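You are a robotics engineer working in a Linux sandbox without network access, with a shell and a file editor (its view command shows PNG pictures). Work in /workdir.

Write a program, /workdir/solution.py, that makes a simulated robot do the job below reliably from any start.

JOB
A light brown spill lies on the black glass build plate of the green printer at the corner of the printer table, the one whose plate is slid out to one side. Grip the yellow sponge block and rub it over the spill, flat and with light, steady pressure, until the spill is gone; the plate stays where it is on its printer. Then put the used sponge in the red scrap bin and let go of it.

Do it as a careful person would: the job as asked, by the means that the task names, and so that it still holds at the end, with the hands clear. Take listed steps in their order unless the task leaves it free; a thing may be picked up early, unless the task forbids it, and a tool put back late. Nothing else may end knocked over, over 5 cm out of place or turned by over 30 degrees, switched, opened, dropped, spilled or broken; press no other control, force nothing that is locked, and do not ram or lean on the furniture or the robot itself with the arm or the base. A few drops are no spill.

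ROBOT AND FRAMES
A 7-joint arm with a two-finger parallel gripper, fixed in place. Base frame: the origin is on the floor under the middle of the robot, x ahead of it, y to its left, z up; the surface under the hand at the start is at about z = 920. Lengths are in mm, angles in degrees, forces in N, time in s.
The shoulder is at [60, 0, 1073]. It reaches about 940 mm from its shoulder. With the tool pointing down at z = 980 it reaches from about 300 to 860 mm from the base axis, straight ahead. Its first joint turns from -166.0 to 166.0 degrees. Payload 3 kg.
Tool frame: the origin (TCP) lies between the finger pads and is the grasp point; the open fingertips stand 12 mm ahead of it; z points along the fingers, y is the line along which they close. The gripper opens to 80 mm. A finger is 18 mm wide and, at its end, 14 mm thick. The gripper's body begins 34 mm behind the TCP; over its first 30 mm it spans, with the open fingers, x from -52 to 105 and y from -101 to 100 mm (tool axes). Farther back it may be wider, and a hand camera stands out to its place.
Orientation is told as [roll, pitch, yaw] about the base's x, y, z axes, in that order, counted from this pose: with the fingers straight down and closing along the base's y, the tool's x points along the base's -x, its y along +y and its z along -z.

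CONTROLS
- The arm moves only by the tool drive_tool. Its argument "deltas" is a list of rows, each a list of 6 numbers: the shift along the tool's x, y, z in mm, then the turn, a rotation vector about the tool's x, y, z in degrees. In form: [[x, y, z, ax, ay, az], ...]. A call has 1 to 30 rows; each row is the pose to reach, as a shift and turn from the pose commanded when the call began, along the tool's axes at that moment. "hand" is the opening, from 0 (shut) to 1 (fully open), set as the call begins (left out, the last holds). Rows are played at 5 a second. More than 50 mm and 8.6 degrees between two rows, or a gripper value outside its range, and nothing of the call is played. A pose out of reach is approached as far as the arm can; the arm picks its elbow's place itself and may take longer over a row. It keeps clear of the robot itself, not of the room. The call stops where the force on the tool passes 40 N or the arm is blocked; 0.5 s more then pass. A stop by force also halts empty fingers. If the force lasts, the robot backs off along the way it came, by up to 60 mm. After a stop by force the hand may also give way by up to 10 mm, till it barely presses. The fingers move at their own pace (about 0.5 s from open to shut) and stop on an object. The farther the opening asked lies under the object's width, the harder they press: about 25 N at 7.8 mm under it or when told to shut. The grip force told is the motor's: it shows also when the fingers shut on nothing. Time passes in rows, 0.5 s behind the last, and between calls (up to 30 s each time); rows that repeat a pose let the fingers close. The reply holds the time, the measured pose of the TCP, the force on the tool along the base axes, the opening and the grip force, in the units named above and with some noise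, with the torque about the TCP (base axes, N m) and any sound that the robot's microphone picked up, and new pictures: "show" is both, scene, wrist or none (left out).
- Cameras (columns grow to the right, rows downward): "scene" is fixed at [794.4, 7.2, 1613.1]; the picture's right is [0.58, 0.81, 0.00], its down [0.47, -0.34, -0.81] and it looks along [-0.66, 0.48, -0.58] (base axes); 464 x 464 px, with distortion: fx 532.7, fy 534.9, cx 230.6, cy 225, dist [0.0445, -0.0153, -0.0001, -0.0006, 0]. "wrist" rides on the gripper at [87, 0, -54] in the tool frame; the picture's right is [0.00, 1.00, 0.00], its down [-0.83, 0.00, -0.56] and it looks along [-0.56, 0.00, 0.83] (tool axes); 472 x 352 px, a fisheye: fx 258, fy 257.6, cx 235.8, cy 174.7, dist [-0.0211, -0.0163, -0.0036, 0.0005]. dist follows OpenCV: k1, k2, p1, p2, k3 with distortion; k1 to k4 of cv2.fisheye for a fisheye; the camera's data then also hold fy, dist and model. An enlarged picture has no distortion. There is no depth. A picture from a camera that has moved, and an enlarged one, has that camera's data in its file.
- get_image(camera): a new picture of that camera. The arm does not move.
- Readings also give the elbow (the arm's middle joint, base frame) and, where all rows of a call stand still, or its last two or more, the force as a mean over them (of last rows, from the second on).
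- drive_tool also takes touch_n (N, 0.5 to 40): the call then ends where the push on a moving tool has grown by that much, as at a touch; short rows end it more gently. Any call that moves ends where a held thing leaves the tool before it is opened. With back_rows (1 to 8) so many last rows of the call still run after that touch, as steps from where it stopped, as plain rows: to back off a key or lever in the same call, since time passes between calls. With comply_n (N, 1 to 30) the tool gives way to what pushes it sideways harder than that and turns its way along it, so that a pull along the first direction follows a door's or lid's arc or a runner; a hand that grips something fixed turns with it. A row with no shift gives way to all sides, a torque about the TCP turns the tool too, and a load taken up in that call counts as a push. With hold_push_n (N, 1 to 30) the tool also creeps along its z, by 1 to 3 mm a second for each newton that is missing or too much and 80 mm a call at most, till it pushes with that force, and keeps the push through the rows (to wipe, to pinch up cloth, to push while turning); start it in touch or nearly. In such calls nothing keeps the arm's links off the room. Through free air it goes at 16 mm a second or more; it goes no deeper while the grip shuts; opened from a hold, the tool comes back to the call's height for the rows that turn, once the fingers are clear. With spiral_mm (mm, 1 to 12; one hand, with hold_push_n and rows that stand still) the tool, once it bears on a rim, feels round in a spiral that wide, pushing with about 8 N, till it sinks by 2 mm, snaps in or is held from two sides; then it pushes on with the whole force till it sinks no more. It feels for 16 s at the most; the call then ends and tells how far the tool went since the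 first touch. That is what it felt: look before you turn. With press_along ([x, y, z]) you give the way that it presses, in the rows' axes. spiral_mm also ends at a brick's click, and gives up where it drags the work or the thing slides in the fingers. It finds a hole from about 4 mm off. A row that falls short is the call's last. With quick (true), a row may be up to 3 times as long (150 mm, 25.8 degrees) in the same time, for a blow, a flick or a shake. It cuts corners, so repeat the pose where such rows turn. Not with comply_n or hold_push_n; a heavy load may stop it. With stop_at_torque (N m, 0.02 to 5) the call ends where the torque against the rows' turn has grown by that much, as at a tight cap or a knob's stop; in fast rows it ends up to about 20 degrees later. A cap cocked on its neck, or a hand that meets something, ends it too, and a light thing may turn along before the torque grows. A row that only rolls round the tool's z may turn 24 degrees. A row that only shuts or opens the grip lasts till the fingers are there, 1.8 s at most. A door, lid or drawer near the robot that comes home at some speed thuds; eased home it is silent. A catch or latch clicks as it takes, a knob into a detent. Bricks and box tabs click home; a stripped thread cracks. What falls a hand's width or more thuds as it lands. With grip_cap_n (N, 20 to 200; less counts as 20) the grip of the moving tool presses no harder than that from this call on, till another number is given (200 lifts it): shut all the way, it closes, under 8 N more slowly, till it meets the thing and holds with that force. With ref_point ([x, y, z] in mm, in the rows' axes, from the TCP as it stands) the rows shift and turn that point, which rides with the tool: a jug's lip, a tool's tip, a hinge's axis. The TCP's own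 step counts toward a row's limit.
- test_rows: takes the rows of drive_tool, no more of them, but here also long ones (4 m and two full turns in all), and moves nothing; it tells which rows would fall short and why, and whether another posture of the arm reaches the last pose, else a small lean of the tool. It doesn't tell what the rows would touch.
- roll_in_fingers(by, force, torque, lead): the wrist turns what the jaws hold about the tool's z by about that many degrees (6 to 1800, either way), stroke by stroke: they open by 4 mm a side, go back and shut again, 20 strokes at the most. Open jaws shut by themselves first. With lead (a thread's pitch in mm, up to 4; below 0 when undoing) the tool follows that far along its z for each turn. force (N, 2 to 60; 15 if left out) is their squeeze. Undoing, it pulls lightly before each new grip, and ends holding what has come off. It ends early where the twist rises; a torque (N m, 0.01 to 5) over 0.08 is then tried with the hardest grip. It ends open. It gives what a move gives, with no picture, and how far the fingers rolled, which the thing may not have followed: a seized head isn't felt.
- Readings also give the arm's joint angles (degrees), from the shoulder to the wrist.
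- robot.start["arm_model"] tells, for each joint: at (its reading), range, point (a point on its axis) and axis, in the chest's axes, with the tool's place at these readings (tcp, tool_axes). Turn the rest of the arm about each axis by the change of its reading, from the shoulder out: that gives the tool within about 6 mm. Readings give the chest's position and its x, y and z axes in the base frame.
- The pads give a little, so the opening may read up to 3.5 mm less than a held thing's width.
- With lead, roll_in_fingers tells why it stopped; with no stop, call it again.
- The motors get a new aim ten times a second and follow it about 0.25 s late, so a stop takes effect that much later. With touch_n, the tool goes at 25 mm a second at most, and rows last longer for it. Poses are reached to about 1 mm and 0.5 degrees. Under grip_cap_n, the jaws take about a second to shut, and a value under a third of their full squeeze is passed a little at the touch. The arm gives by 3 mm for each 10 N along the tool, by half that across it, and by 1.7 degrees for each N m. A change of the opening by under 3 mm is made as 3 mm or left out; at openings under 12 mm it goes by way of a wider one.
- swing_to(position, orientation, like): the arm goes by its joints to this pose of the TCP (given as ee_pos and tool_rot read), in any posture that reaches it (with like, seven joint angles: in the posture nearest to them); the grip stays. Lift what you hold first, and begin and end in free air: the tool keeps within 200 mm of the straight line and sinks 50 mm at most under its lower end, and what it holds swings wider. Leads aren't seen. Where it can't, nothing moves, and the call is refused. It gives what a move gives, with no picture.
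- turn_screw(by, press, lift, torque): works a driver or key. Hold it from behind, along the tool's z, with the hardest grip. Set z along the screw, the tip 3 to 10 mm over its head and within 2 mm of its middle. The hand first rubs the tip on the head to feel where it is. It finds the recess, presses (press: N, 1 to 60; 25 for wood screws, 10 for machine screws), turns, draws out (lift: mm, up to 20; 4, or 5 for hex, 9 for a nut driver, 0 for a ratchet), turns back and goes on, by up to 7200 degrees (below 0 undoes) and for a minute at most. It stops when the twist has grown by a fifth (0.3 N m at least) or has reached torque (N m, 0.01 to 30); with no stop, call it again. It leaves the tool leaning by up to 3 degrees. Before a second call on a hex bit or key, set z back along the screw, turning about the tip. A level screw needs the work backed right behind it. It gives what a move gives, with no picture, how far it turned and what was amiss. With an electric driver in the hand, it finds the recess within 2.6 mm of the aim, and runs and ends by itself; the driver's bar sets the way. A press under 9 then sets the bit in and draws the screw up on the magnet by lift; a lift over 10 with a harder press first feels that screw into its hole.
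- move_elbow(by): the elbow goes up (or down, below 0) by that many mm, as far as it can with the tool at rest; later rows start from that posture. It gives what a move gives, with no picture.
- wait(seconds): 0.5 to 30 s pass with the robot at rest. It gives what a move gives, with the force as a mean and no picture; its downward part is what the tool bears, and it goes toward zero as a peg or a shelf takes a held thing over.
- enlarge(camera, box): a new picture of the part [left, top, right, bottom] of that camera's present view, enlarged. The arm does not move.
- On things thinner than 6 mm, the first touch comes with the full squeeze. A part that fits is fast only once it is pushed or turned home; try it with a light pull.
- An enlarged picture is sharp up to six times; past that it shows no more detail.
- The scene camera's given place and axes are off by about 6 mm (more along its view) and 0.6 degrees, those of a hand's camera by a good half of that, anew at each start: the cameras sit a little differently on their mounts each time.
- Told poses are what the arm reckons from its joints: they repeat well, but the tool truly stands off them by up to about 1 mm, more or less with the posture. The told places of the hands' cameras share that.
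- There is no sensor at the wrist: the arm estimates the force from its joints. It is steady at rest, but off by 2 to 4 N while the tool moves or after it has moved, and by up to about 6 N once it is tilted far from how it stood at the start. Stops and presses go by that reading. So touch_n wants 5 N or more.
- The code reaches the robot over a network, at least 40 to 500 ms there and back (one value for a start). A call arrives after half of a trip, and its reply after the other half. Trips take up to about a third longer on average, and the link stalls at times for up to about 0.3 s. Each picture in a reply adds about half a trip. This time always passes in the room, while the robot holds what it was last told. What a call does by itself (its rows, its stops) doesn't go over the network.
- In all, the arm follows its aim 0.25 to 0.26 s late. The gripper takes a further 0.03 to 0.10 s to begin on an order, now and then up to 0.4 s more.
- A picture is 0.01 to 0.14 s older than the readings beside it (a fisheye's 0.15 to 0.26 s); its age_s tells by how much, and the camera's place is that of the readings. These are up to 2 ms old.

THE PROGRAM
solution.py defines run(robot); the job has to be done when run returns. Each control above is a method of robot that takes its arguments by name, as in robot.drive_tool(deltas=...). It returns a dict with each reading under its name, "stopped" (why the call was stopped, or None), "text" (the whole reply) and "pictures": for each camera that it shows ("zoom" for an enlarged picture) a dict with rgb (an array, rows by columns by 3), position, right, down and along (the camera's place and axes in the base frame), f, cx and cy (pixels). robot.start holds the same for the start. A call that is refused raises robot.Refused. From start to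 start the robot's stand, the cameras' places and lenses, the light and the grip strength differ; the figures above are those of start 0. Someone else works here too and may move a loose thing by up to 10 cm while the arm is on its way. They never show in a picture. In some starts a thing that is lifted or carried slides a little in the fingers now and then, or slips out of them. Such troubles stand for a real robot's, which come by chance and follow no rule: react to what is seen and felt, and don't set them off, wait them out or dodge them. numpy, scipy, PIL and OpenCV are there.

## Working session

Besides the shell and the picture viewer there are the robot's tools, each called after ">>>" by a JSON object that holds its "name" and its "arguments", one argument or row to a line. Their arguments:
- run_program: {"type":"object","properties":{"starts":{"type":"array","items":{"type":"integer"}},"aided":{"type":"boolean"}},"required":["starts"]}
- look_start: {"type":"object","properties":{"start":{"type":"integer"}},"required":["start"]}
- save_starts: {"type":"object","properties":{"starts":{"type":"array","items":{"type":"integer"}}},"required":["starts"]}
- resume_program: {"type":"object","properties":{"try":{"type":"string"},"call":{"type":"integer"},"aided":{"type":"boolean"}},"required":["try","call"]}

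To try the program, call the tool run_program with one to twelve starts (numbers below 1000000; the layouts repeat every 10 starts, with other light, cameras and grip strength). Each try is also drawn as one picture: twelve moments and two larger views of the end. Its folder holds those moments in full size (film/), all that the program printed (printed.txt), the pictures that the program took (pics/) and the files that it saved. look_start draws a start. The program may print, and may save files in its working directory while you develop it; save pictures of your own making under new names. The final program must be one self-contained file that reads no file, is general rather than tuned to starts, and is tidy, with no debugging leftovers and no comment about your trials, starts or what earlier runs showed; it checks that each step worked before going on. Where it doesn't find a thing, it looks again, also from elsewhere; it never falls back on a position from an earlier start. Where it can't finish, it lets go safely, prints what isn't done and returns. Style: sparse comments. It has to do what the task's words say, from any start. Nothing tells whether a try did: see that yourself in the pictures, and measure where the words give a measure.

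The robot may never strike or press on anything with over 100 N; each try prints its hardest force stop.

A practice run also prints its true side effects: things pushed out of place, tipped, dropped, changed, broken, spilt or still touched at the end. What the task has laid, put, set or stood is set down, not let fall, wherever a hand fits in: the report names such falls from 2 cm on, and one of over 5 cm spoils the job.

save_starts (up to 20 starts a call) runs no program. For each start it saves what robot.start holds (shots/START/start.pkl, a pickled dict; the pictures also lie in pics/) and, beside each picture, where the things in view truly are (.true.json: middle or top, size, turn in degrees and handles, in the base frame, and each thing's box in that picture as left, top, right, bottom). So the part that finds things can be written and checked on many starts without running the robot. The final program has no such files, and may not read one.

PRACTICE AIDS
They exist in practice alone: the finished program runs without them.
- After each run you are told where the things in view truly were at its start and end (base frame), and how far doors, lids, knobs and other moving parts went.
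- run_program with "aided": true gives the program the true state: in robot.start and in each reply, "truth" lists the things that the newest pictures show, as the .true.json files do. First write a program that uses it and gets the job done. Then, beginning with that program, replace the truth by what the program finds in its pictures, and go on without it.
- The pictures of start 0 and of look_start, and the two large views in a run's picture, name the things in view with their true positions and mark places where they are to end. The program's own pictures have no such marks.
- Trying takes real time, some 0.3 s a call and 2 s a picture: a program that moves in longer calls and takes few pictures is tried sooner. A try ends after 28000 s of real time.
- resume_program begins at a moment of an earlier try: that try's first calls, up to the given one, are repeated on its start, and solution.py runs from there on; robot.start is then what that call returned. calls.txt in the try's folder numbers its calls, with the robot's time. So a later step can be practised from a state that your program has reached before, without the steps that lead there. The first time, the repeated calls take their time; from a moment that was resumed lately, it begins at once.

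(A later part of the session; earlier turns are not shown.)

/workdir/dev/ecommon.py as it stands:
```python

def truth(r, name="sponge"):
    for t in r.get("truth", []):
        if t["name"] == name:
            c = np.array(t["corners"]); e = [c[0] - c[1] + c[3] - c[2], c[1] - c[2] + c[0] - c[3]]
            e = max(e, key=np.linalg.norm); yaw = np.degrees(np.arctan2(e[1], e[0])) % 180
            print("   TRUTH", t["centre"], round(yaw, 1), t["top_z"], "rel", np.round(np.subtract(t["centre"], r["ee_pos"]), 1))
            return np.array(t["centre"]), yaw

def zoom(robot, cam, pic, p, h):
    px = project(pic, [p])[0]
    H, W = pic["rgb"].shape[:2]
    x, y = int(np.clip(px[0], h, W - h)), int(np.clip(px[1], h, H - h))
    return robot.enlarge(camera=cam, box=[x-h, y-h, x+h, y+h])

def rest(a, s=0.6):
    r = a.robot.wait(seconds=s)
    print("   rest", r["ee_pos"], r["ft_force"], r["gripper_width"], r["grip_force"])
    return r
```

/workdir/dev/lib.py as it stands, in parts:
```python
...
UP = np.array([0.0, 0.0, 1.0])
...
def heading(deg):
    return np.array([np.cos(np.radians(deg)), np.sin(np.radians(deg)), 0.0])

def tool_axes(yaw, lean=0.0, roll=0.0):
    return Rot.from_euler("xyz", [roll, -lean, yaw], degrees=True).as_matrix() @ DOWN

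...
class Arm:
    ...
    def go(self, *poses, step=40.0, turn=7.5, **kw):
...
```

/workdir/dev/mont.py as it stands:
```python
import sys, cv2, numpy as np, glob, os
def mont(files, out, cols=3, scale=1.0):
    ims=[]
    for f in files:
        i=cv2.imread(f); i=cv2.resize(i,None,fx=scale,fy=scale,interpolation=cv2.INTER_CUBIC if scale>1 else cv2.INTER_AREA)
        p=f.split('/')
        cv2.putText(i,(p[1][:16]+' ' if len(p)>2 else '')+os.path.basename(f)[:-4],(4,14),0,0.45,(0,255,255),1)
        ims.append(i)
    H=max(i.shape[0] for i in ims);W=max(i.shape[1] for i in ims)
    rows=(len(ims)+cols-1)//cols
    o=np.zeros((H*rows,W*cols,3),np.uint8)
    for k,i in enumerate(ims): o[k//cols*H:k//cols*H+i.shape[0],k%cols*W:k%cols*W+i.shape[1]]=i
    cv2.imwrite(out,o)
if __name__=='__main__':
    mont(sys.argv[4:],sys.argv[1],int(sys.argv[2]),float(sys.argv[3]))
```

```bash
cd /workdir; P=runs/008_start0/pics; Q=runs/008_start5/pics; python3 dev/mont.py /tmp/m.png 5 0.7 $(ls $P/*_wrist.png | sort | tail -n +2 | sed -n '1p;3p;6,10p') $(ls $P/*_scene.png | tail -1) runs/008_start0/film/11*.png $(ls $Q/*_wrist.png $Q/*zoom.png| sort | tail -n +2)
```

```text
(no output)
```

View /tmp/m.png

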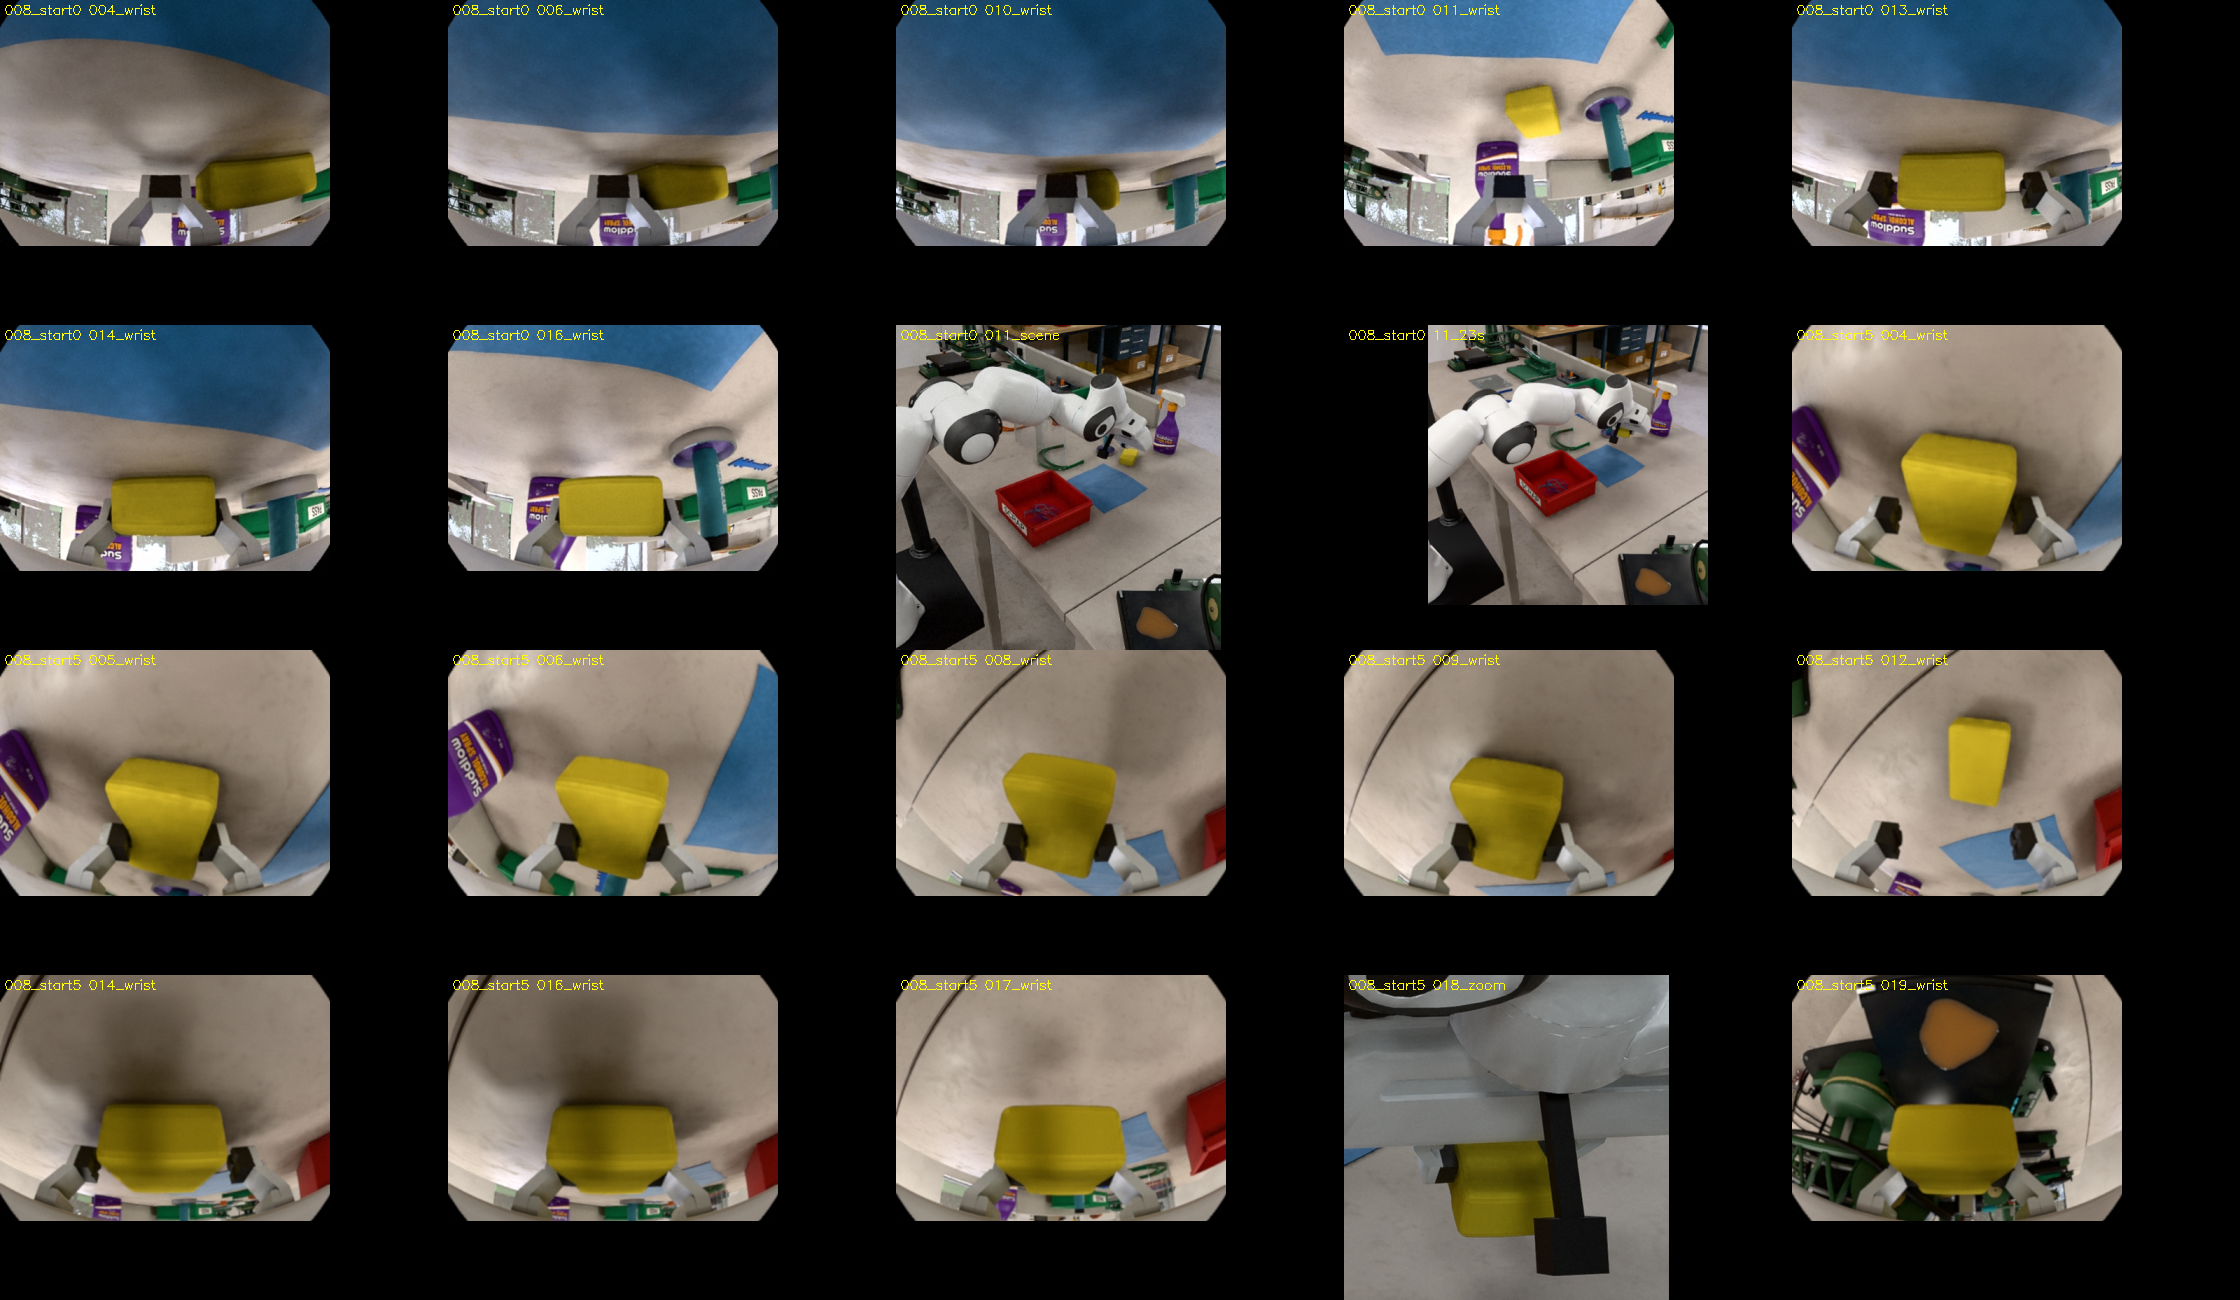

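```bash
cd /workdir; tail -2 runs/008_start5/calls.txt; cat > dev/e7.py <<'EOF'

def run(robot):
    a = Arm(robot)
    off = np.array([50, -50, 0])
    u = heading(-125); v = heading(-35); c = np.array([586, 452, 1010.]) + off
    R = tool_axes(55, 18)
    P = lambda U, V, d: (c + U * u + V * v + d * UP, R)
    a.go(P(50, -45, 25), step=20)
    a.go(P(50, -45, 6), step=5); rest(a)
    for d in (2, 0, -2, -4, -6):
        r = a.go(P(50, -45, d), step=2); rest(a)
    r = a.go(P(50, -45, -3), step=2, show="wrist"); truth(r)
    for k in range(3):
        r = a.go(P(50, 0, -3), step=8, show="wrist"); truth(r)
        r = a.go(P(50, 45, -3), step=8, show="wrist"); truth(r)
        if k == 0:
            a.go(P(50, 45, 20), P(40, 0, 90), step=20, show="wrist")
            a.go(P(50, 45, 15), step=20); a.go(P(50, 45, -3), step=4)
        r = a.go(P(50, -45, -3), step=8); truth(r)
        a.go(P(50, -45, 20), P(40, 0, 90), step=20, show="wrist")
        a.go(P(50, -45, 15), step=20); a.go(P(50, -45, -3), step=4)
    a.go(P(50, -45, 20), P(40, 0, 90), step=20)
EOF
cat dev/lib.py dev/ecommon.py dev/e7.py > solution.py
```

```text
14 28.1 s enlarge
15 33.3 s drive_tool
```

>>> {"name": "resume_program", "arguments": {
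  "try": "008_start5",
  "call": 15,
  "aided": true
}}

```text
start 5: the program ran to its end; ended at 92 s after 36 calls; force stops 0; side effects: bench sponge is still touched; picture: runs/009_start5/film.png
truly, at the start (base frame, mm): sponge middle [110.0, 840.0, 934.0]; scrap bin top [150.0, 410.0, 924.0], turned 0.0 degrees; curved visor middle [-83.0, 578.0, 1010.0], turned -4.0 degrees; scrap bin middle [150.0, 410.0, 955.0], turned 0.0 degrees; filament tangle middle [151.0, 405.0, 931.0], turned 47.0 degrees; microfibre cloth middle [142.0, 653.0, 921.0], its own corners [[49.0, 543.0, 921.0], [246.0, 558.0, 921.0], [232.0, 756.0, 921.0], [35.0, 741.0, 921.0]], 100% lying open; headband middle [-80.0, 619.0, 926.0], turned -4.0 degrees; bed glue dauber middle [-20.0, 800.0, 972.0], turned 0.0 degrees; curved visor middle [-258.0, 598.0, 1010.0], turned 3.0 degrees; glue dish middle [-20.0, 800.0, 926.0], turned 0.0 degrees
truly, at the end (base frame, mm): sponge middle [614.0, 369.0, 1093.0]; scrap bin top [150.0, 410.0, 924.0], turned 0.0 degrees; glass build plate middle [635.0, 403.0, 988.0], turned -125.0 degrees; printer one feed wheel middle [656.0, 480.0, 1108.0], turned to -0.0 degrees (shut 0.0, open 360.0); printer one bed middle [636.0, 402.0, 981.0], slid to 75.0 (shut 0.0, open 75.0); printer one idler lever middle [674.0, 482.0, 1130.0], turned to -0.0 degrees (shut 0.0, open 50.0); printer one arm middle [766.0, 356.0, 1105.0], slid to -0.0 (shut 0.0, open 62.0); printer one lift carriage middle [794.0, 357.0, 1106.0], slid to 40.0 (shut 0.0, open 40.0); memory stick middle [547.0, 497.0, 977.0], turned -125.0 degrees; printer one print button middle [578.0, 525.0, 960.0], slid to -0.0 (shut 0.0, open 3.0); printer one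 home button middle [594.0, 548.0, 960.0], slid to -0.0 (shut 0.0, open 3.0); printer one heat button middle [610.0, 571.0, 960.0], slid to -0.0 (shut 0.0, open 3.0); filament spool middle [775.0, 329.0, 1280.0], turned 145.0 degrees; printer one power switch middle [863.0, 298.0, 973.0], turned to 50.0 degrees (shut 0.0, open 50.0); printer two arm middle [807.0, 667.0, 1065.0], slid to -0.0 (shut 0.0, open 62.0); headband middle [722.0, 776.0, 996.0], turned 54.0 degrees
truly, parts that move: alcohol spray trigger turns from 0 (shut) to 20 (open) degrees: -0 at the start, -0 to -0 on the way, -0 at the end; printer one print button slides from 0 (shut) to 3 (open) mm: -0 at the start, -0 to -0 on the way, -0 at the end; printer one home button slides from 0 (shut) to 3 (open) mm: -0 at the start, -0 to -0 on the way, -0 at the end; printer one bed slides from 0 (shut) to 75 (open) mm: 75 at the start, 75 to 75 on the way, 75 at the end; printer two feed wheel turns from 0 (shut) to 360 (open) degrees: 0 at the start, 0 to 0 on the way, 0 at the end; printer two bed slides from 0 (shut) to 75 (open) mm: 0 at the start, 0 to 0 on the way, 0 at the end; printer one feed wheel turns from 0 (shut) to 360 (open) degrees: -0 at the start, -0 to -0 on the way, -0 at the end; printer one idler lever turns from 0 (shut) to 50 (open) degrees: -0 at the start, -0 to -0 on the way, -0 at the end
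99.0] [-0.1, -18.0, 55.0] F [0.0, -1.8, 1.2] w 40.8 3.7 
go [ 644.2  335.2 1025. ] 56.0 [644.2, 335.3, 1025.3] [0.0, -18.1, 55.0] F [-0.1, -0.8, 0.5] w 40.8 3.9 
go [ 644.2  335.2 1007. ] 57.6 [644.1, 335.5, 1007.6] [0.0, -18.1, 55.0] F [-0.7, -1.9, 3.1] w 40.8 3.1 
go [ 570.5  386.9 1007. ] 60.6 [570.1, 386.9, 1006.7] [0.1, -17.9, 54.9] F [-0.5, -0.4, 2.2] w 40.8 3.5 
   TRUTH [571.0, 387.0, 1004.0] 54.6 1018.0 rel [ 0.9  0.1 -2.7]
go [ 613.1  369.2 1100. ] 62.5 [614.0, 369.4, 1099.6] [0.2, -17.8, 54.9] F [-0.1, 0.3, 0.6] w 40.8 2.7 
go [ 570.5  386.9 1025. ] 64.2 [570.6, 386.2, 1024.7] [0.1, -17.9, 54.9] F [-1.2, 0.0, 1.2] w 40.8 3.2 
go [ 570.5  386.9 1007. ] 65.8 [570.4, 387.6, 1008.3] [-0.3, -17.9, 55.1] F [-0.9, -1.0, 3.4] w 40.8 4.1 
go [ 607.3  361.  1007. ] 67.6 [607.5, 360.8, 1006.8] [0.2, -18.2, 55.0] F [-1.9, 1.0, 1.7] w 40.8 3.2 
   TRUTH [607.0, 362.0, 1004.0] 54.9 1018.0 rel [-0.5  1.2 -2.8]
go [ 644.2  335.2 1007. ] 69.4 [644.2, 334.8, 1006.6] [0.2, -18.1, 55.1] F [-1.8, 0.5, 3.4] w 40.8 3.5 
   TRUTH [644.0, 336.0, 1004.0] 54.6 1018.0 rel [-0.2  1.2 -2.6]
go [ 570.5  386.9 1007. ] 72.4 [571.2, 386.3, 1006.5] [-0.5, -18.2, 55.0] F [0.8, -1.0, 3.5] w 40.8 3.0 
   TRUTH [572.0, 387.0, 1004.0] 53.9 1018.0 rel [ 0.8  0.7 -2.5]
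go [ 613.1  369.2 1100. ] 74.4 [613.1, 370.6, 1099.7] [0.1, -17.7, 54.9] F [-0.8, -0.7, -0.6] w 40.8 3.2 
go [ 570.5  386.9 1025. ] 76.0 [569.6, 386.6, 1024.9] [0.0, -17.7, 54.9] F [0.5, 0.5, 1.1] w 40.8 3.1 
go [ 570.5  386.9 1007. ] 77.6 [570.4, 387.6, 1007.7] [0.0, -18.3, 54.9] F [0.1, -1.0, 3.3] w 40.8 3.6 
go [ 607.3  361.  1007. ] 79.3 [607.9, 361.1, 1006.9] [0.1, -18.2, 55.4] F [-1.5, 0.0, 2.9] w 40.8 3.2 
   TRUTH [608.0, 362.0, 1004.0] 54.7 1018.0 rel [ 0.1  0.9 -2.9]
go [ 644.2  335.2 1007. ] 81.2 [643.4, 334.9, 1006.6] [0.2, -17.7, 54.9] F [-0.8, 0.6, 2.9] w 40.8 3.7 
   TRUTH [643.0, 336.0, 1004.0] 54.4 1018.0 rel [-0.4  1.1 -2.6]
go [ 570.5  386.9 1007. ] 84.4 [571.1, 387.2, 1006.6] [-0.1, -18.3, 54.9] F [0.1, 0.0, 3.6] w 40.8 3.0 
   TRUTH [572.0, 388.0, 1004.0] 54.4 1018.0 rel [ 0.9  0.8 -2.6]
go [ 613.1  369.2 1100. ] 86.3 [613.0, 369.6, 1099.9] [0.0, -17.8, 54.9] F [-0.1, -0.6, 0.7] w 40.8 3.0 
go [ 570.5  386.9 1025. ] 87.9 [570.8, 386.2, 1025.0] [-0.1, -17.9, 54.9] F [0.0, -0.3, 0.2] w 40.8 3.0 
go [ 570.5  386.9 1007. ] 89.5 [570.4, 387.2, 1007.9] [-0.1, -17.9, 55.4] F [-1.1, -2.0, 2.8] w 40.8 3.6 
go [ 613.1  369.2 1100. ] 91.5 [613.2, 368.3, 1098.7] [0.0, -18.2, 54.9] F [-1.8, 0.2, -0.5] w 40.8 3.4
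```

```bash
cd /workdir; head -19 runs/009_start5/printed.txt | grep -v "^go" ; Q=runs/009_start5/pics; python3 dev/mont.py /tmp/m.png 4 0.9 $(ls $Q/*_wrist.png | sort | tail -n 11)
```

```text
   rest [570.2, 387.3, 1015.9] [-1.6, -0.4, 1.3] 40.8 3.7
   rest [571.2, 386.9, 1012.9] [-2.8, -0.5, 1.3] 40.8 3.3
   rest [569.7, 386.8, 1010.2] [-2.2, -0.1, 1.9] 40.8 3.6
   rest [571.0, 387.1, 1008.6] [-3.0, -0.2, 4.0] 40.8 3.1
   rest [570.5, 386.6, 1006.4] [-2.2, 0.2, 5.0] 40.8 3.2
   rest [570.0, 387.0, 1005.3] [-1.6, -0.9, 6.9] 40.8 3.3
   TRUTH [571.0, 387.0, 1003.0] 53.8 1018.0 rel [ 0.9  0.  -2.7]
   TRUTH [607.0, 363.0, 1004.0] 54.6 1018.0 rel [-0.1  1.4 -3. ]
   TRUTH [644.0, 336.0, 1004.0] 54.6 1018.0 rel [-0.4  1.2 -2.4]
```

View /tmp/m.png

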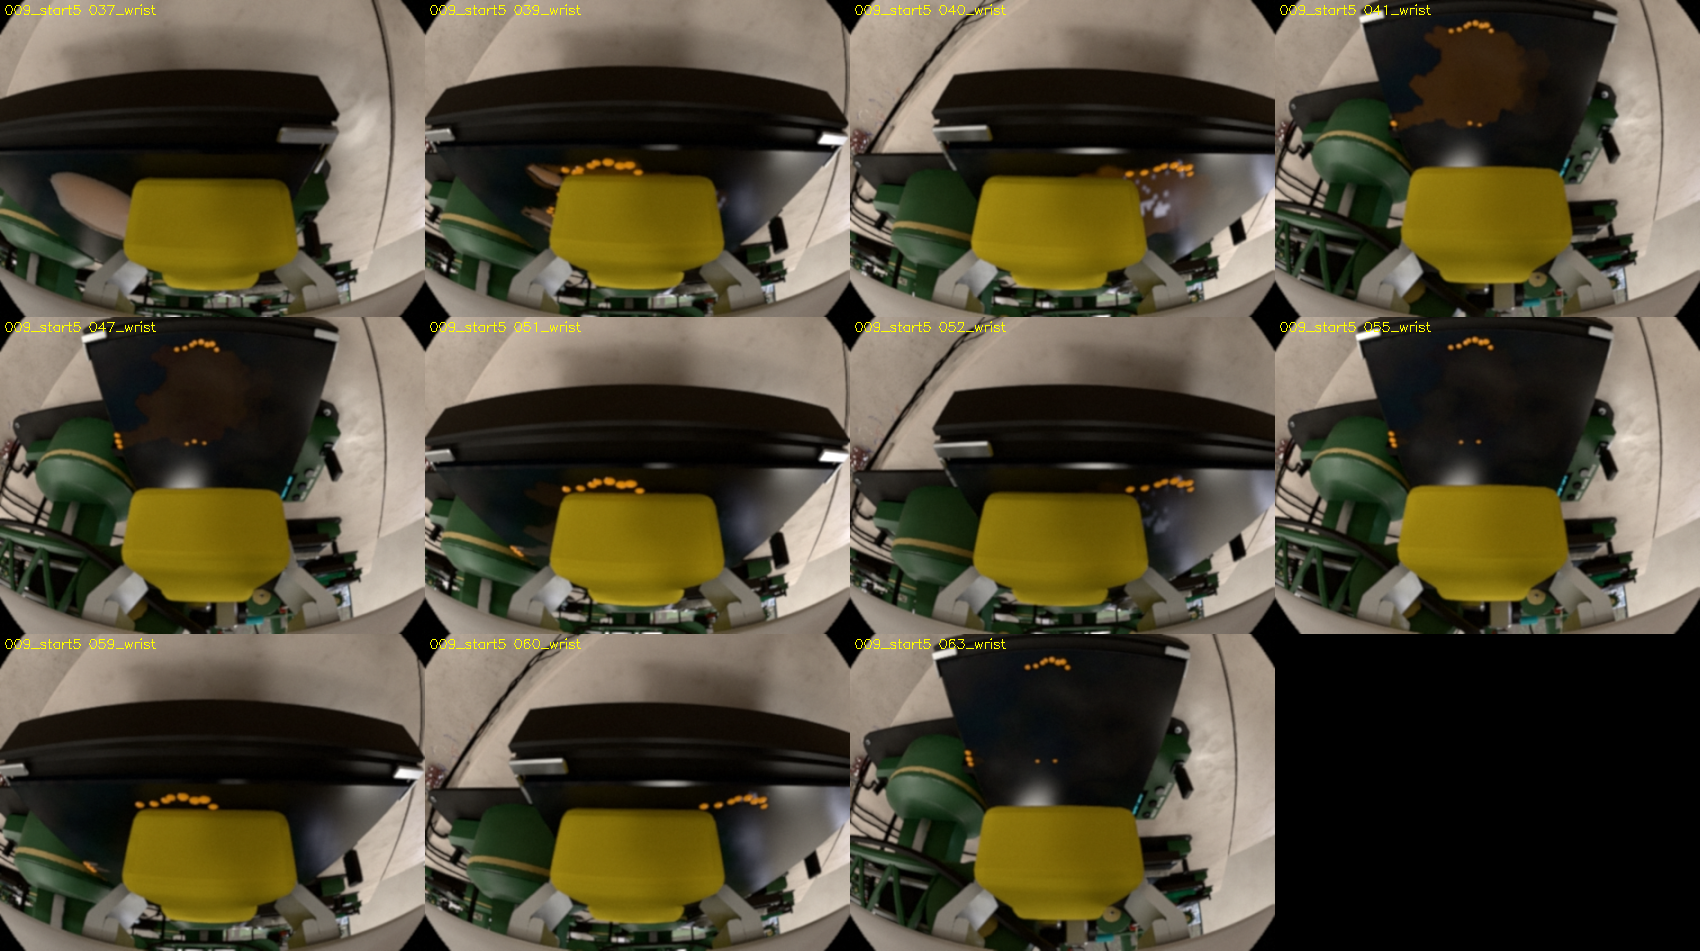

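```bash
cd /workdir; cat > dev/e8.py <<'EOF'

def run(robot):
    global print
    print = lambda *x: None
    a = Arm(robot)
    off = np.array([50, -50, 0])
    u = heading(-125); v = heading(-35); c = np.array([586, 452, 1010.]) + off
    R = tool_axes(55, 18)
    P = lambda U, V, d: (c + U * u + V * v + d * UP, R)
    def look():
        a.go((a.p + 20 * UP, R), P(62, 0, 75), step=20, show="wrist")
    def down(U, V):
        a.go(P(U, V, 12), step=20); a.go(P(U, V, -3), step=3)
    down(50, 0); robot.wait(seconds=2); look()
    down(50, 0)
    for au, av in ((3, 8), (6, 16), (9, 26), (11, 38), (11, 48)):
        t = np.linspace(0, 4 * np.pi, 29)[1:]
        a.go(*[P(50 + au * np.sin(x), av * np.cos(x) * min(1, x / 2), -3) for x in t], step=8)
        a.go(P(50, 0, -3), step=8)
        look(); down(50, 0)
    look()
EOF
cat dev/lib.py dev/ecommon.py dev/e8.py > solution.py
```

```text
(no output)
```

>>> {"name": "resume_program", "arguments": {
  "try": "008_start5",
  "call": 15
}}

```text
start 5: the program ran to its end; ended at 120 s after 35 calls; force stops 0; side effects: bench sponge is still touched; picture: runs/010_start5/film.png
truly, at the start (base frame, mm): sponge middle [110.0, 840.0, 934.0]; scrap bin top [150.0, 410.0, 924.0], turned 0.0 degrees; curved visor middle [-83.0, 578.0, 1010.0], turned -4.0 degrees; scrap bin middle [150.0, 410.0, 955.0], turned 0.0 degrees; filament tangle middle [151.0, 405.0, 931.0], turned 47.0 degrees; microfibre cloth middle [142.0, 653.0, 921.0], its own corners [[49.0, 543.0, 921.0], [246.0, 558.0, 921.0], [232.0, 756.0, 921.0], [35.0, 741.0, 921.0]], 100% lying open; headband middle [-80.0, 619.0, 926.0], turned -4.0 degrees; bed glue dauber middle [-20.0, 800.0, 972.0], turned 0.0 degrees; curved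 visor middle [-258.0, 598.0, 1010.0], turned 3.0 degrees; glue dish middle [-20.0, 800.0, 926.0], turned 0.0 degrees
truly, at the end (base frame, mm): sponge middle [600.0, 352.0, 1078.0]; scrap bin top [150.0, 410.0, 924.0], turned 0.0 degrees; glass build plate middle [635.0, 402.0, 988.0], turned -126.0 degrees; printer one bed middle [636.0, 402.0, 981.0], slid to 75.0 (shut 0.0, open 75.0); printer one feed wheel middle [656.0, 480.0, 1108.0], turned to -0.0 degrees (shut 0.0, open 360.0); printer one arm middle [766.0, 356.0, 1105.0], slid to -0.0 (shut 0.0, open 62.0); memory stick middle [547.0, 497.0, 977.0], turned -125.0 degrees; printer one lift carriage middle [794.0, 357.0, 1106.0], slid to 40.0 (shut 0.0, open 40.0); printer one print button middle [578.0, 525.0, 960.0], slid to -0.0 (shut 0.0, open 3.0); printer one home button middle [594.0, 548.0, 960.0], slid to -0.0 (shut 0.0, open 3.0); printer one heat button middle [610.0, 571.0, 960.0], slid to -0.0 (shut 0.0, open 3.0); filament spool middle [775.0, 329.0, 1280.0], turned 145.0 degrees; printer one power switch middle [863.0, 298.0, 973.0], turned to 50.0 degrees (shut 0.0, open 50.0); printer two arm middle [807.0, 667.0, 1065.0], slid to -0.0 (shut 0.0, open 62.0); headband middle [722.0, 776.0, 996.0], turned 54.0 degrees
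truly, parts that move: printer one feed wheel turns from 0 (shut) to 360 (open) degrees: -0 at the start, -0 to -0 on the way, -0 at the end; printer one bed slides from 0 (shut) to 75 (open) mm: 75 at the start, 75 to 75 on the way, 75 at the end; printer one idler lever turns from 0 (shut) to 50 (open) degrees: -0 at the start, -0 to -0 on the way, -0 at the end; printer one arm slides from 0 (shut) to 62 (open) mm: -0 at the start, -0 to -0 on the way, -0 at the end; printer one lift carriage slides from 0 (shut) to 40 (open) mm: 40 at the start, 40 to 40 on the way, 40 at the end; printer one print button slides from 0 (shut) to 3 (open) mm: -0 at the start, -0 to -0 on the way, -0 at the end; printer one home button slides from 0 (shut) to 3 (open) mm: -0 at the start, -0 to -0 on the way, -0 at the end; printer one heat button slides from 0 (shut) to 3 (open) mm: -0 at the start, -0 to -0 on the way, -0 at the end
```

```bash
cd /workdir; Q=runs/010_start5/pics; python3 dev/mont.py /tmp/m.png 3 1.1 $(ls $Q/*_wrist.png | sort | tail -n 7 | head -6)
```

```text
(no output)
```

View /tmp/m.png

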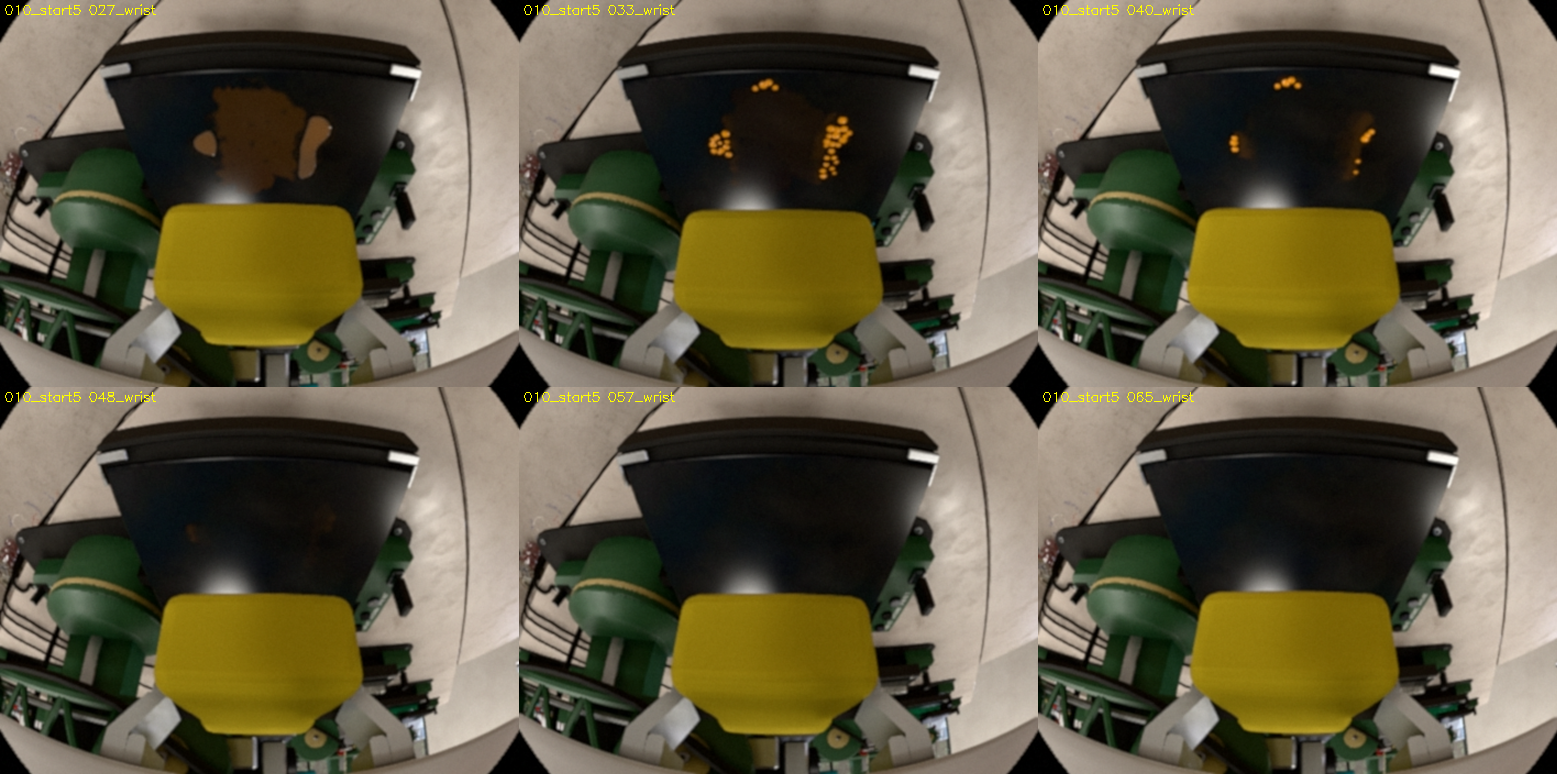

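```bash
cd /workdir; ls runs dev; ls runs/007_start1/pics/*.png; python3 - <<'EOF'
import glob,sys
sys.path.insert(0,'dev')
from mont import mont
fs=[]
for d in sorted(glob.glob('runs/007_start*')):
    w=sorted(glob.glob(d+'/pics/*_wrist.png'))
    fs.append(w[6])
mont(fs,'/tmp/m.png',4,0.85)
EOF
```

```text
dev:
e1.py
e2.py
e3.py
e4.py
e5.py
e6.py
e7.py
e8.py
ecommon.py
lib.py
mont.py
show.sh
util.py

runs:
002_start1
003_start0
004_start0
005_start0
006_start0
007_start1
007_start11
007_start13
007_start18
007_start2
007_start3
007_start4
007_start5
007_start6
007_start7
007_start8
007_start9
008_start0
008_start5
009_start5
010_start5
runs/007_start1/pics/000_scene.png
runs/007_start1/pics/000_wrist.png
runs/007_start1/pics/001_scene.png
runs/007_start1/pics/001_wrist.png
runs/007_start1/pics/002_wrist.png
runs/007_start1/pics/003_wrist.png
runs/007_start1/pics/004_wrist.png
runs/007_start1/pics/005_wrist.png
runs/007_start1/pics/007_scene.png
runs/007_start1/pics/007_wrist.png
runs/007_start1/pics/008_scene.png
runs/007_start1/pics/008_wrist.png
runs/007_start1/pics/009_wrist.png
```

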